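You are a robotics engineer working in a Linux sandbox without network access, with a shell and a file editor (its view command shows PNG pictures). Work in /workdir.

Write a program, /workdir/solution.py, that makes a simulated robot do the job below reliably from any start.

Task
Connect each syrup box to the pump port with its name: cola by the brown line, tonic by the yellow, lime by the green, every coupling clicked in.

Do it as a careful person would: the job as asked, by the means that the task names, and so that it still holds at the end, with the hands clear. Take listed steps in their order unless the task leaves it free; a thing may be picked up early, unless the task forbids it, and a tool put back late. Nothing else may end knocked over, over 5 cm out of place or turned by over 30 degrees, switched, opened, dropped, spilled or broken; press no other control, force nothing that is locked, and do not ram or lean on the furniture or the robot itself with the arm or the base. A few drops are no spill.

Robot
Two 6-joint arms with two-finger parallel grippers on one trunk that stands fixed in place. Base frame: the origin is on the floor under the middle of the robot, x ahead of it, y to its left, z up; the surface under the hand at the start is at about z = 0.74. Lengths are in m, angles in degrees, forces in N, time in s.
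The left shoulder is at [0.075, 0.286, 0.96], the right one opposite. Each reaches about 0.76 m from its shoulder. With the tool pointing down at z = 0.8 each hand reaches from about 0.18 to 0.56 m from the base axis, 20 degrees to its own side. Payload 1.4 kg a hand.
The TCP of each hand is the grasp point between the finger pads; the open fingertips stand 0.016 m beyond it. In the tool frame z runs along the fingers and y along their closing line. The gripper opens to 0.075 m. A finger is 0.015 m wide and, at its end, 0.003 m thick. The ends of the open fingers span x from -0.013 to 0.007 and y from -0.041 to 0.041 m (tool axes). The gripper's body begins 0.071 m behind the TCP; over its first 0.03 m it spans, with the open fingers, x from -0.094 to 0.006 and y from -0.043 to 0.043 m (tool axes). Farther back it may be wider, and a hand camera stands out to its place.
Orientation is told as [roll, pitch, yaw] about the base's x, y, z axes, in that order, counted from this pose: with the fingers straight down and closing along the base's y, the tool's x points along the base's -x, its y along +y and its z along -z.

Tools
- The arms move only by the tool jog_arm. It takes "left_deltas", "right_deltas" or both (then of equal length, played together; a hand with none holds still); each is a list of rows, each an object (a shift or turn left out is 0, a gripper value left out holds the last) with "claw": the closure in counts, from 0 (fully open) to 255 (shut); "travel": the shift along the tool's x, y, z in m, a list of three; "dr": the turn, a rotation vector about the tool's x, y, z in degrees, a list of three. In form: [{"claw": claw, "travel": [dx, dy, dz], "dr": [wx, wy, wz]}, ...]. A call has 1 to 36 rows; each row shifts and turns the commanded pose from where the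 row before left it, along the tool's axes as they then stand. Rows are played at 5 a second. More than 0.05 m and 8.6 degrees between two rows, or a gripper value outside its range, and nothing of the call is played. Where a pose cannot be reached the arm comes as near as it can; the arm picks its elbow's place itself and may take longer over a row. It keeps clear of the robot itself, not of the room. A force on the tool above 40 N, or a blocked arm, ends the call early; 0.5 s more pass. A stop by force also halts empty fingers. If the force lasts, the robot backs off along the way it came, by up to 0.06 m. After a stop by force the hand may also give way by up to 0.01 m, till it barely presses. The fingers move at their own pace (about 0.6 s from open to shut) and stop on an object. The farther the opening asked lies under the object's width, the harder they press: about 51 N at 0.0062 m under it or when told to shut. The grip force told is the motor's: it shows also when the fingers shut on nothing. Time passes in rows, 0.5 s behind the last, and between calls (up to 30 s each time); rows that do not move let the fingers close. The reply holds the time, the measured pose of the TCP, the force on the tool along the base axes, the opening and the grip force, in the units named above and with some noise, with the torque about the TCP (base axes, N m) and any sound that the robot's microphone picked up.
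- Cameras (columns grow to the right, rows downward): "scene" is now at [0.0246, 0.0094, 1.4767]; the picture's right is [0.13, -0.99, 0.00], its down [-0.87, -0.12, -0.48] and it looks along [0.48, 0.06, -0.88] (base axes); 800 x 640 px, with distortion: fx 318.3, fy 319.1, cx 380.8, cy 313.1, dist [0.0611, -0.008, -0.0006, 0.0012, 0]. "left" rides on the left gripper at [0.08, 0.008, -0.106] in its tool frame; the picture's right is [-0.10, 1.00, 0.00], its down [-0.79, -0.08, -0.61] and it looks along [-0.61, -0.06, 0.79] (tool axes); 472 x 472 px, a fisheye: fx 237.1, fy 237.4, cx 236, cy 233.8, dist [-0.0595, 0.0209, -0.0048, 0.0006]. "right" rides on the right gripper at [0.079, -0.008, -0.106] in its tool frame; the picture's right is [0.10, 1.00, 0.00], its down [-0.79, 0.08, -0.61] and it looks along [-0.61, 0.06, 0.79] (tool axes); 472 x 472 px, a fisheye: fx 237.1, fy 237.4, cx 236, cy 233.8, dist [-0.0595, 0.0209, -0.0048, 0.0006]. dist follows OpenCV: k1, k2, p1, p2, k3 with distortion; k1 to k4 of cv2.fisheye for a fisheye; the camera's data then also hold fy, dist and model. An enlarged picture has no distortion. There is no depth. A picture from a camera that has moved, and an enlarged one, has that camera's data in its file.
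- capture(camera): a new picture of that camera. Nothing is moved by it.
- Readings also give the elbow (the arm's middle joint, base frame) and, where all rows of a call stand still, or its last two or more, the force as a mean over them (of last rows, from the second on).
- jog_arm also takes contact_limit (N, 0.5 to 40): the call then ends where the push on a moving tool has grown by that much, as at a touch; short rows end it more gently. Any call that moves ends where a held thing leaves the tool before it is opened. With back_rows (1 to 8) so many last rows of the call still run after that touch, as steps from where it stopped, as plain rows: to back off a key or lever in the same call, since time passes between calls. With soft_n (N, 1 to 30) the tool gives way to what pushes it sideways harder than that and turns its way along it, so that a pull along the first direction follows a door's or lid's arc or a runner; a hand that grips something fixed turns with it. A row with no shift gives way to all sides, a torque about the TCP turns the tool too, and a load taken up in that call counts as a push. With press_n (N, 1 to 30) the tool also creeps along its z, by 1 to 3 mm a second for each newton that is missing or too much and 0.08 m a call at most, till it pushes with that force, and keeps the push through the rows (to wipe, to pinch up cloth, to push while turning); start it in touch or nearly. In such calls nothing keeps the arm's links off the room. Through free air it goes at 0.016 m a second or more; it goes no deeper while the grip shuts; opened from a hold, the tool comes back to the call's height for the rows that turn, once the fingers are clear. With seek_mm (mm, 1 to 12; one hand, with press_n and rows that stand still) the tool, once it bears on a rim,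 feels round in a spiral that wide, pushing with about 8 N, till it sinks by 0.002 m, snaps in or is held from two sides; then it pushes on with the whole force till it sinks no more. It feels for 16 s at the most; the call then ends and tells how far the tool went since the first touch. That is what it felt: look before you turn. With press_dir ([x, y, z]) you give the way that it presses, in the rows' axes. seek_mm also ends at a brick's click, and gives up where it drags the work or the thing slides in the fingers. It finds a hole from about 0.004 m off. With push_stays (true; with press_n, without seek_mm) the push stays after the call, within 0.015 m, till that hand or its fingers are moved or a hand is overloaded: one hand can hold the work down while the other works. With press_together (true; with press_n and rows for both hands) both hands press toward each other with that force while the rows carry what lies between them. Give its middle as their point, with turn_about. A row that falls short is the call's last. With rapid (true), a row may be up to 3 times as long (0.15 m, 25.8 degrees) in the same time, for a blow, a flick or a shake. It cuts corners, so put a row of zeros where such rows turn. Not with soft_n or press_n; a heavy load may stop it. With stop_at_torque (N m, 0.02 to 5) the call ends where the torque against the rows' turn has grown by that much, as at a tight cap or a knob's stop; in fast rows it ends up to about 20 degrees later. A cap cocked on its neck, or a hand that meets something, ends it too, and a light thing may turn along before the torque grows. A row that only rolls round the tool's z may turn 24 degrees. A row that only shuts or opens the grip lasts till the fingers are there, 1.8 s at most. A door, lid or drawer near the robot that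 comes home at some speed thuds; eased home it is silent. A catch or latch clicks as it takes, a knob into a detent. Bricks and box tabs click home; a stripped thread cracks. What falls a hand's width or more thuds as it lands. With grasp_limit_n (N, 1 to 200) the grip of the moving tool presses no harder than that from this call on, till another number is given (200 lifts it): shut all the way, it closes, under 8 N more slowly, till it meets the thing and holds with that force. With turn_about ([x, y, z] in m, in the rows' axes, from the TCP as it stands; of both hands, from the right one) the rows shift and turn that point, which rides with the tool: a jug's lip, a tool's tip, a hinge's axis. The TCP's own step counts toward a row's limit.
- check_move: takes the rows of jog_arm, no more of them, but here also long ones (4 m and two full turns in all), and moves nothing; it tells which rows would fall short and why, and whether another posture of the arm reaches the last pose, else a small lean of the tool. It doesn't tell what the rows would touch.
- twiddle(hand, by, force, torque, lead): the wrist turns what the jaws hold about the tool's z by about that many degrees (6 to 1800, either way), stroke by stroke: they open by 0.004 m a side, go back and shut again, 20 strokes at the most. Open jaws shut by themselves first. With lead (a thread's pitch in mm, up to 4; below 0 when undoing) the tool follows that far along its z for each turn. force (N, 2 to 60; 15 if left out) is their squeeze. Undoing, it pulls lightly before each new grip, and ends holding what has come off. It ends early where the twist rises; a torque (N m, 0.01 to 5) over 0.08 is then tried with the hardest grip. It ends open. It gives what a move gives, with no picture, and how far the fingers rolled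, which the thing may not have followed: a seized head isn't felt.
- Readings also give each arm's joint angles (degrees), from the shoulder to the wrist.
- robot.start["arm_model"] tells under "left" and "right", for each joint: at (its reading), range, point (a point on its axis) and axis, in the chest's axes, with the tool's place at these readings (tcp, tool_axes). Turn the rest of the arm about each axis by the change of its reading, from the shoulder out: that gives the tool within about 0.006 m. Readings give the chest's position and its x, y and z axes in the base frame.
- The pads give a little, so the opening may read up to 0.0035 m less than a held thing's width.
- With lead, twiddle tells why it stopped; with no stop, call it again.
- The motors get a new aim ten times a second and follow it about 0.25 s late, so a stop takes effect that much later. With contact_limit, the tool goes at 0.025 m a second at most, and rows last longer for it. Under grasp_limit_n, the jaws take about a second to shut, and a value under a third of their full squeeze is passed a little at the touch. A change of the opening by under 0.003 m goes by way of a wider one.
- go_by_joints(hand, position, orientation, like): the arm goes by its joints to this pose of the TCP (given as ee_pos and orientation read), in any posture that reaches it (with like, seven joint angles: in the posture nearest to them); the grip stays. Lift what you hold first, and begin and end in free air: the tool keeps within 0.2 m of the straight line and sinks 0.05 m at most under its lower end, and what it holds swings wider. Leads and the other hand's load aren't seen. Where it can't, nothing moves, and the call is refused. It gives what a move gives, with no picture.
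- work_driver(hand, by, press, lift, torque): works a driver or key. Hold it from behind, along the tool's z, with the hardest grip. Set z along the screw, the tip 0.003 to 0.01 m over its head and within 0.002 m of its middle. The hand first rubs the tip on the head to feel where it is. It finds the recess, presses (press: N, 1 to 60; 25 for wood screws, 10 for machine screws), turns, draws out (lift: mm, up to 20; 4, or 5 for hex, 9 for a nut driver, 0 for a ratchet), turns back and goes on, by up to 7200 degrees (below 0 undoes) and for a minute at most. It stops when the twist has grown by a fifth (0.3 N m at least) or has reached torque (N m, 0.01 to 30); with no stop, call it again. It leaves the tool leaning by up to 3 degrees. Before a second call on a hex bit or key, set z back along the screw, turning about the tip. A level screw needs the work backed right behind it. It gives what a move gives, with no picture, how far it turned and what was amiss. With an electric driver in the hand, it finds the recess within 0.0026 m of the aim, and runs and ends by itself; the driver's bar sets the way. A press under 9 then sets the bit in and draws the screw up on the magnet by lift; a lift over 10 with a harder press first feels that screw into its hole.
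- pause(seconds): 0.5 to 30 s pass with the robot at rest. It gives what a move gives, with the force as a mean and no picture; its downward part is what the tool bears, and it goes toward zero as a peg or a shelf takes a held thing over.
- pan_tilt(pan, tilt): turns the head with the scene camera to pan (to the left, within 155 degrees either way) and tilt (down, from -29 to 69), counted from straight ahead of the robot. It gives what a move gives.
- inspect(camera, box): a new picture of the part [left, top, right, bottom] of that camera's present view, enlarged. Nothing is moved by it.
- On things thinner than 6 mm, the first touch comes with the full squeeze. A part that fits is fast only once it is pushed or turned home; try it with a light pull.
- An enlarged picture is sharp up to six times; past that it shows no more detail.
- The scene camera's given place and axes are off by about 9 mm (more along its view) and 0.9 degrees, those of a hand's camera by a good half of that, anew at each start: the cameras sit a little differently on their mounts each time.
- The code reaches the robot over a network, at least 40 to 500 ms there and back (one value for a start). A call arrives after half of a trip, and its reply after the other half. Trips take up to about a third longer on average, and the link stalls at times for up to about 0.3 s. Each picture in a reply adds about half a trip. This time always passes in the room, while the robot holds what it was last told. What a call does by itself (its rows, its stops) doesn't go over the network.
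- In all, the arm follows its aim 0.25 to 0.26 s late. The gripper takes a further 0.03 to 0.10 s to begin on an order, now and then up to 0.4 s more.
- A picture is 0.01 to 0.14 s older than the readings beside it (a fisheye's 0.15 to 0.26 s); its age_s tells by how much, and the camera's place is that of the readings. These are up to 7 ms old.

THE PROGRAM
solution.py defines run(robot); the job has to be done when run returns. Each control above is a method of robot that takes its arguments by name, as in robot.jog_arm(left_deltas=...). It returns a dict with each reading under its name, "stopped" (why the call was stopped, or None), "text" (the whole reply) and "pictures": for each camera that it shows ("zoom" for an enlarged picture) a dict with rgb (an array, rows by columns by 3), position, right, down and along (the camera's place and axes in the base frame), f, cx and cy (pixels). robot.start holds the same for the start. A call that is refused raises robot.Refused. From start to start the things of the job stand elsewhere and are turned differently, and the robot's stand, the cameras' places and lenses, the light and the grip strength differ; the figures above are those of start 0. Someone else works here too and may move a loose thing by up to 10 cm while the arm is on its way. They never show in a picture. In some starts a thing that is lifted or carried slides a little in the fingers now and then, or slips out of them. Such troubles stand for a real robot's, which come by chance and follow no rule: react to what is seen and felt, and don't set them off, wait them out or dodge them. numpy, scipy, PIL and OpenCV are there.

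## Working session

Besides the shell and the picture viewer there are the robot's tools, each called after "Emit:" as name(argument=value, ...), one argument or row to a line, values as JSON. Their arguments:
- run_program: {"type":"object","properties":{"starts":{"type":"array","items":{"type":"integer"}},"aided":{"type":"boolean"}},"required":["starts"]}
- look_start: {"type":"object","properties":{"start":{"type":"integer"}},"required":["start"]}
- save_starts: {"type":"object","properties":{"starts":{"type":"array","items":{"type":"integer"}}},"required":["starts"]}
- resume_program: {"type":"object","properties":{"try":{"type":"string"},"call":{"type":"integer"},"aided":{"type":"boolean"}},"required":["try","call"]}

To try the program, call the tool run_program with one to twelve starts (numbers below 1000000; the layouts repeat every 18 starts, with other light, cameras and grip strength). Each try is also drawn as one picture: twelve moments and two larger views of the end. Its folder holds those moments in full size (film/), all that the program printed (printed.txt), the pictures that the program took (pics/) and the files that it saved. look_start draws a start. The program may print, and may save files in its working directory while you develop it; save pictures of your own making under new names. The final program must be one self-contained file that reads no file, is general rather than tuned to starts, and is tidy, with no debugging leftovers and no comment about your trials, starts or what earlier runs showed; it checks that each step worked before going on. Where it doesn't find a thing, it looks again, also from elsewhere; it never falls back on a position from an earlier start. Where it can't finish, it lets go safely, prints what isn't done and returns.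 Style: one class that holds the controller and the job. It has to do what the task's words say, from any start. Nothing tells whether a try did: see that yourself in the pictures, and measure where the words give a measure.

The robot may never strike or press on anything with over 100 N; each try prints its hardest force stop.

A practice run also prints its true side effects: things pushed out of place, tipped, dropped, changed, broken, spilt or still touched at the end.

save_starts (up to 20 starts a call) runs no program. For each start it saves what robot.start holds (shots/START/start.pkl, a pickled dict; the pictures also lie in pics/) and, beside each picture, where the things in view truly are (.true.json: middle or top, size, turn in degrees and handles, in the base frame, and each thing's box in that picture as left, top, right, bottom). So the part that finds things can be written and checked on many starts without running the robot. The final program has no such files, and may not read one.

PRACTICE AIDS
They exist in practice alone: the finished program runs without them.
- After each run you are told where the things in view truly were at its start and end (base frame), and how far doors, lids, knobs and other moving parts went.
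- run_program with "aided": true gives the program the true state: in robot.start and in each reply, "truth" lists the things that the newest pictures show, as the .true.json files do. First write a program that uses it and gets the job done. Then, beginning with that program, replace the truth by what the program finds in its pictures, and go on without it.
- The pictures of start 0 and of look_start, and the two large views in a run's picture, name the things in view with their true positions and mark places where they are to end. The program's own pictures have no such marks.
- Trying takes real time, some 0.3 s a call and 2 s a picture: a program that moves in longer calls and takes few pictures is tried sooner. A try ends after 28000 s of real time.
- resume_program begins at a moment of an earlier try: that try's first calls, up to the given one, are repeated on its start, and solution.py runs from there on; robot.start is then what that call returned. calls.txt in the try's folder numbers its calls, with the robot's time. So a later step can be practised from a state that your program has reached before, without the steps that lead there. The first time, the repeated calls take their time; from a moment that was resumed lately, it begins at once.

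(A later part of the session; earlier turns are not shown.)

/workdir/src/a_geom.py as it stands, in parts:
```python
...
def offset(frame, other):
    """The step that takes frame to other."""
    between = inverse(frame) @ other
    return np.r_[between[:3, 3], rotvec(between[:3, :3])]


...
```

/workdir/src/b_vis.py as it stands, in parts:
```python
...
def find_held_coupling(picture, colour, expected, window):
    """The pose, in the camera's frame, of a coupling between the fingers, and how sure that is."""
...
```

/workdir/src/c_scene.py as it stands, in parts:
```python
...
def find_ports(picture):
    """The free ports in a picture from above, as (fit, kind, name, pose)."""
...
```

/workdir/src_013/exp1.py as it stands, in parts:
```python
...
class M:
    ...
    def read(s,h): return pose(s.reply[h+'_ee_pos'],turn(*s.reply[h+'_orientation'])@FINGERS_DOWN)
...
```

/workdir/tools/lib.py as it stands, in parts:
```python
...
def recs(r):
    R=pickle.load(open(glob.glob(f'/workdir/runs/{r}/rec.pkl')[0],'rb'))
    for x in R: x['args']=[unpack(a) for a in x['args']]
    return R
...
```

View /workdir/v/a.png

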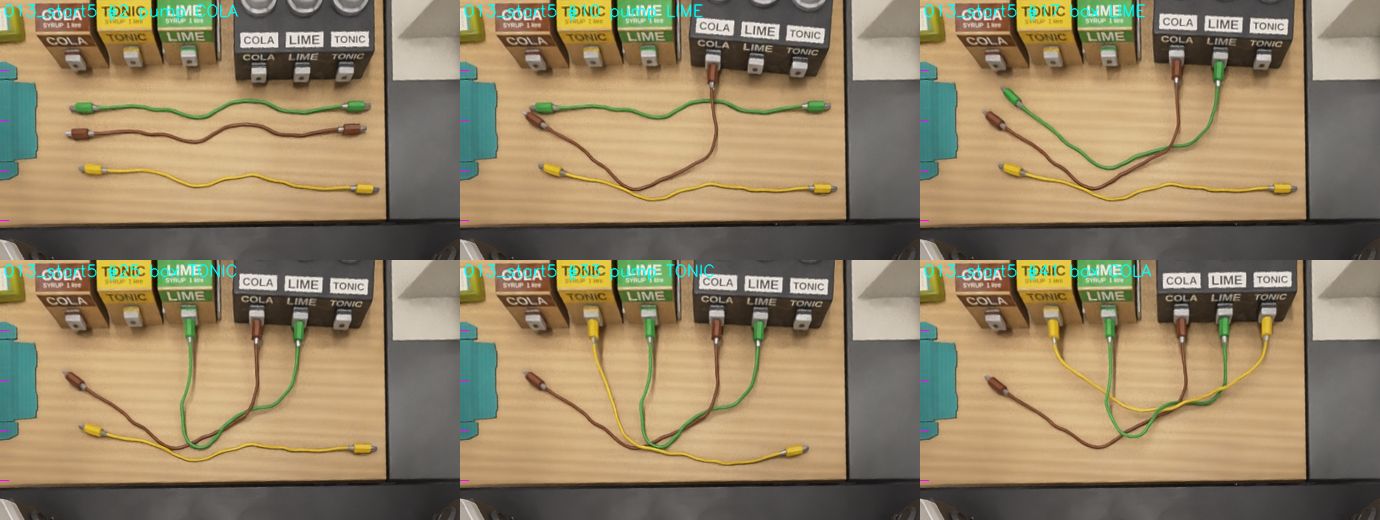

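```bash
cd /workdir; cat > tools/t18.py <<'EOF'
exec(open('/workdir/tools/lib.py').read())
from multiprocessing import Pool
cv2.setNumThreads(1)
def job(r):
    R=recs(r); out=[]
    for i,x in enumerate(R):
        if x['fn']=='find_held_coupling' and x['args'][3]<.008 and i%2==0:
            t=time.process_time(); o=find_held_coupling(*x['args']); t=time.process_time()-t
            out.append(('h',r,i,o[1],o[2],x['out'][1],x['out'][2],*(offset(x['out'][0],o[0])*[1e3,1e3,1e3,57,57,57]),t))
        if x['fn']=='find_station' and x['out'][2]>.6:
            out.append(('s',r,i,x['args'][1]=='box',*(offset(x['args'][3],x['out'][0])*[1e3,1e3,1e3,57,57,57])))
    return out
with Pool(2) as p: res=sum(p.map(job,[d.split('/')[-1] for d in sorted(glob.glob('/workdir/runs/013_*'))],1),[])
np.set_printoptions(precision=2)
for k in 'hs':
    a=np.array([x[3:] for x in res if x[0]==k],float); print(k,len(a)); print(np.percentile(a,[0,5,25,50,75,95,100],axis=0))
print([(x[1][4:],x[2],round(float(x[3]),2),round(float(x[4]),2)) for x in sorted([x for x in res if x[0]=='h'],key=lambda x:x[3]*x[4])[:8]])
EOF
time python3 tools/t18.py; grep -h find_ports runs/013_start5/log.txt; sed -n 1,30p runs/013_start5/log.txt | cut -c1-170
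```

```text
h 69
[[ 0.18  0.28  0.11  0.2  -1.19 -5.33 -1.05 -0.45 -4.63 -2.64  0.35]
 [ 0.51  0.6   0.47  0.69 -0.69 -0.17 -0.46 -0.23 -3.88 -0.51  0.38]
 [ 0.57  0.73  0.51  0.74 -0.05 -0.   -0.   -0.   -0.04 -0.    0.41]
 [ 0.61  0.79  0.54  0.8   0.    0.    0.    0.    0.    0.    0.42]
 [ 0.63  0.83  0.56  0.82  0.02  0.    0.04  0.04  0.01  0.01  0.44]
 [ 0.66  0.85  0.59  0.86  0.53  0.15  1.22  0.43  1.48  0.59  0.47]
 [ 0.67  0.87  0.63  0.88  4.57  0.38  3.46  0.81  5.    1.05  0.52]]
s 58
[[  0.   -19.7  -18.76 -18.48  -3.64  -4.13  -8.23]
 [  0.   -18.37 -12.28  -6.92  -2.7   -3.13  -6.  ]
 [  0.    -9.07  -6.44   3.71  -1.06  -1.88  -0.67]
 [  0.    -3.14   0.82   6.58   0.57  -0.6    0.91]
 [  1.     0.73   7.89  10.21   1.76   0.8    2.38]
 [  1.     3.56  16.41  13.63   3.45   2.75   4.1 ]
 [  1.    13.86  19.1   19.37   4.58   3.65   5.57]]
[('start11', 18, 0.18, 0.28), ('start18', 62, 0.5, 0.57), ('start18', 58, 0.5, 0.58), ('start18', 40, 0.5, 0.7), ('start9', 136, 0.64, 0.56), ('start36', 76, 0.6, 0.62), ('start36', 84, 0.56, 0.69), ('start3', 58, 0.54, 0.72)]
  #0 find_ports [(0.9, 'box', 'LIME', [0.492, 0.116]), (0.87, 'box', 'TONIC', [0.491, 0.222]), (0.92, 'box', 'COLA', [0.484, 0.331]), (0.88, 'pump', 'COLA', [0.46, -0.015])] 1.8s
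  #1 find_ports [(0.91, 'box', 'LIME', [0.492, 0.116]), (0.87, 'pump', 'TONIC', [0.462, -0.178]), (0.87, 'pump', 'LIME', [0.461, -0.097]), (0.87, 'pump', 'COLA', [0.46, -0.015])] 1.5s
  #0 find_ports [(0.9, 'box', 'LIME', [0.492, 0.116]), (0.87, 'box', 'TONIC', [0.491, 0.222]), (0.92, 'box', 'COLA', [0.484, 0.331]), (0.88, 'pump', 'COLA', [0.46, -0.015
  #1 find_ports [(0.91, 'box', 'LIME', [0.492, 0.116]), (0.87, 'pump', 'TONIC', [0.462, -0.178]), (0.87, 'pump', 'LIME', [0.461, -0.097]), (0.87, 'pump', 'COLA', [0.46, -
order U
== ('pump', 'COLA') t 6.3
  #2 find_couplings [(1.0, [0.379, -0.202], -90), (0.95, [0.37, 0.338], 89), (0.21, [0.379, -0.158], 84)] 0.3s
   check True every row is in reach
  grip choice right rpy [ -0. -30.   8.] w 0.037 True clutter 0.01 margin 8 1.6s
  #3 find_fingers (array([-2.8, -0.3, -6.4, -0.1, -0. ,  0.1]), array([0.67, 0.64])) 0.4s
    reach err [-2.1 -0.7 -4.8] moved [ 7. 19. -5. -5. 28. 91.] miss [ 0.4 -0.8  0.   0.2  0.9  1. ] t 21.7
  #4 find_lying_coupling (0.035, array([11.8, -2.2, -5.6, -0.1, -0.1, -2.8]), array([0.43, 0.9 ], dtype=float32)) 2.1s
    reach err [1.7 0.3 2.8] moved [-1.  4.  4. -8.  1.  2.] miss [ 0.   0.5 -0.1  0.1 -0.1 -0.1] t 26.2
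  #5 find_lying_coupling (0.008, array([ 1.8,  0.3,  0.3,  0.4,  0.1, -0.1]), array([0.4 , 0.84])) 0.4s
    reach err [-1.9  0.3  0.7] moved [-0.  3.  2. -5. -0. -0.] miss [-0.2  0.2 -0.2 -0.3  0.1 -0.1] t 28.8
  #6 find_lying_coupling (0.008, array([-0.2,  0.5,  0.4, -0. ,  0.2,  0. ]), array([0.46, 0.74])) 0.4s
  grip 0.0165 50.7
    reach err [-5.  -6.   0.1] moved [ 15. -17.  -6. -11. -10. -76.] miss [ 0.1  1.4 -1.9  0.3 -0.3 -0.4] t 36.4
  #7 find_station (array([-1.9,  1.3,  5.5,  2.5, -0.3, -2.1]), array([0.74, 0.77, 0.65], dtype=float32)) 1.6s
    reach err [ 1.4 -0.7 -2.7] moved [  4.  16.   0. -16.   1.   6.] miss [ 0.1 -0.7  0.6 -0.2 -0.1  0.4] t 41.0
  #8 find_held_coupling (0.004, array([ 1. ,  0.4,  1.4,  0. , -0.9, -0.4]), array([0.58, 0.83])) 0.4s
  #9 find_hole (array([ 2.6, -3.3, -2.9]), array([0.54, 1.  ], dtype=float32)) 0.1s
    reach err [ 0.3 -0.3  0.5] moved [-3.  3. -5.  2. -2. -3.] miss [-0.   0.1 -0.   0.  -0.2 -0.1] t 43.9
    bear 8 tip [ 9.6 -1.1  1.5] [ 0.3 -0.9 -0.4] 
   ! 50.3 ['heard: snap']
    bear 24 tip [41.2 10.   3. ] [ 3.3 -4.7 -1.5] SNAP
    bear -6 tip [35.6 12.4 -0.3] [ 2.  -0.3 -0.1] 
    bear 0 tip [39.8 10.1  1.6] [ 2.2 -0.9 -0.7] 
== ('pump', 'LIME') t 59.7
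  #10 find_couplings [(1.0, [0.426, -0.209], -90), (0.98, [0.424, 0.331], 89), (0.22, [0.433, -0.026], -96)] 0.4s
  grip choice right rpy [ -0. -30.   8.] w 0.037 True clutter 0.00 margin 12 1.3s
    reach err [3.7 5.3 0.4] moved [ 46.  34.  -6. -18.  26. 128.] miss [-0.1 -1.   2.  -1.1  1.1 -0. ] t 66.2
real	0m26.594s
user	0m39.992s
sys	0m3.283s
```

```bash
cd /workdir; cat > tools/t19.py <<'EOF'
exec(open('/workdir/tools/lib.py').read())
from multiprocessing import Pool
cv2.setNumThreads(1)
def job(r):
    R=recs(r); out=[]
    X=[x for x in R if x['fn']=='find_couplings']
    for x in (X[0],X[min(3,len(X)-1)],X[-1]):
        t=time.process_time(); o=find_ports(x['args'][0]); t=time.process_time()-t
        out.append(f"{r[4:]} {x['args'][0]['rgb'].shape[:2]} f{x['args'][0]['f']:.0f} {t:.1f}s "+' '.join(f'{k[0]}{n[0]}:{f:.2f}' for f,k,n,p in sorted(o,key=lambda e:e[1:3]) if f>.55))
    return '\n'.join(out)
with Pool(2) as p: print('\n'.join(p.map(job,[d.split('/')[-1] for d in sorted(glob.glob('/workdir/runs/013_*'))],1)))
EOF
time python3 tools/t19.py
```

```text
start0 (640, 800) f529 1.1s pC:0.95
start0 (640, 800) f529 0.9s pT:0.95
start0 (640, 800) f529 0.7s 
start11 (640, 800) f529 1.3s pL:0.88 pT:0.93
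start11 (640, 800) f529 0.9s pT:0.93
start11 (640, 800) f529 0.8s pT:0.92
start14 (640, 800) f529 1.0s pL:0.88 pT:0.89
start14 (640, 800) f528 1.0s pL:0.87
start14 (640, 800) f544 1.0s bT:0.91 pC:0.91
start16 (640, 800) f529 1.9s pC:0.92 pL:0.91 pT:0.95
start16 (640, 800) f529 1.1s 
start16 (640, 800) f529 1.0s 
start17 (640, 800) f529 1.6s bL:0.94 bT:0.92 pC:0.91 pL:0.88
start17 (640, 800) f529 1.1s bL:0.93 bT:0.91
start17 (640, 800) f529 0.9s bL:0.94
start18 (640, 800) f529 1.3s pC:0.91 pL:0.91 pT:0.90
start18 (640, 800) f529 1.1s bC:0.91 bL:0.90
start18 (640, 800) f529 0.9s bC:0.92
start3 (640, 800) f529 1.1s pC:0.89 pT:0.89
start3 (640, 800) f528 0.8s pL:0.88
start3 (640, 800) f532 1.2s bC:0.89 pL:0.88
start36 (640, 800) f529 1.0s pC:0.90
start36 (640, 800) f529 0.7s 
start36 (640, 800) f529 0.8s 
start5 (640, 800) f529 0.8s pL:0.90
start5 (640, 800) f529 1.0s pT:0.91
start5 (640, 800) f529 0.6s 
start54 (640, 800) f529 1.0s bC:0.93 pT:0.89
start54 (640, 800) f528 1.0s bC:0.90 pT:0.89
start54 (640, 800) f545 1.1s bC:0.93 pC:0.90
start7 (640, 800) f529 1.0s bL:0.92 pL:0.90
start7 (640, 800) f529 0.6s 
start7 (640, 800) f529 0.5s 
start9 (640, 800) f529 1.6s bL:0.86 pC:0.87 pL:0.84 pT:0.87
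start9 (640, 800) f529 1.3s bL:0.86 pL:0.83
start9 (640, 800) f529 1.3s bL:0.86 pL:0.85 pT:0.87
real	0m27.715s
user	0m47.668s
sys	0m1.913s
```

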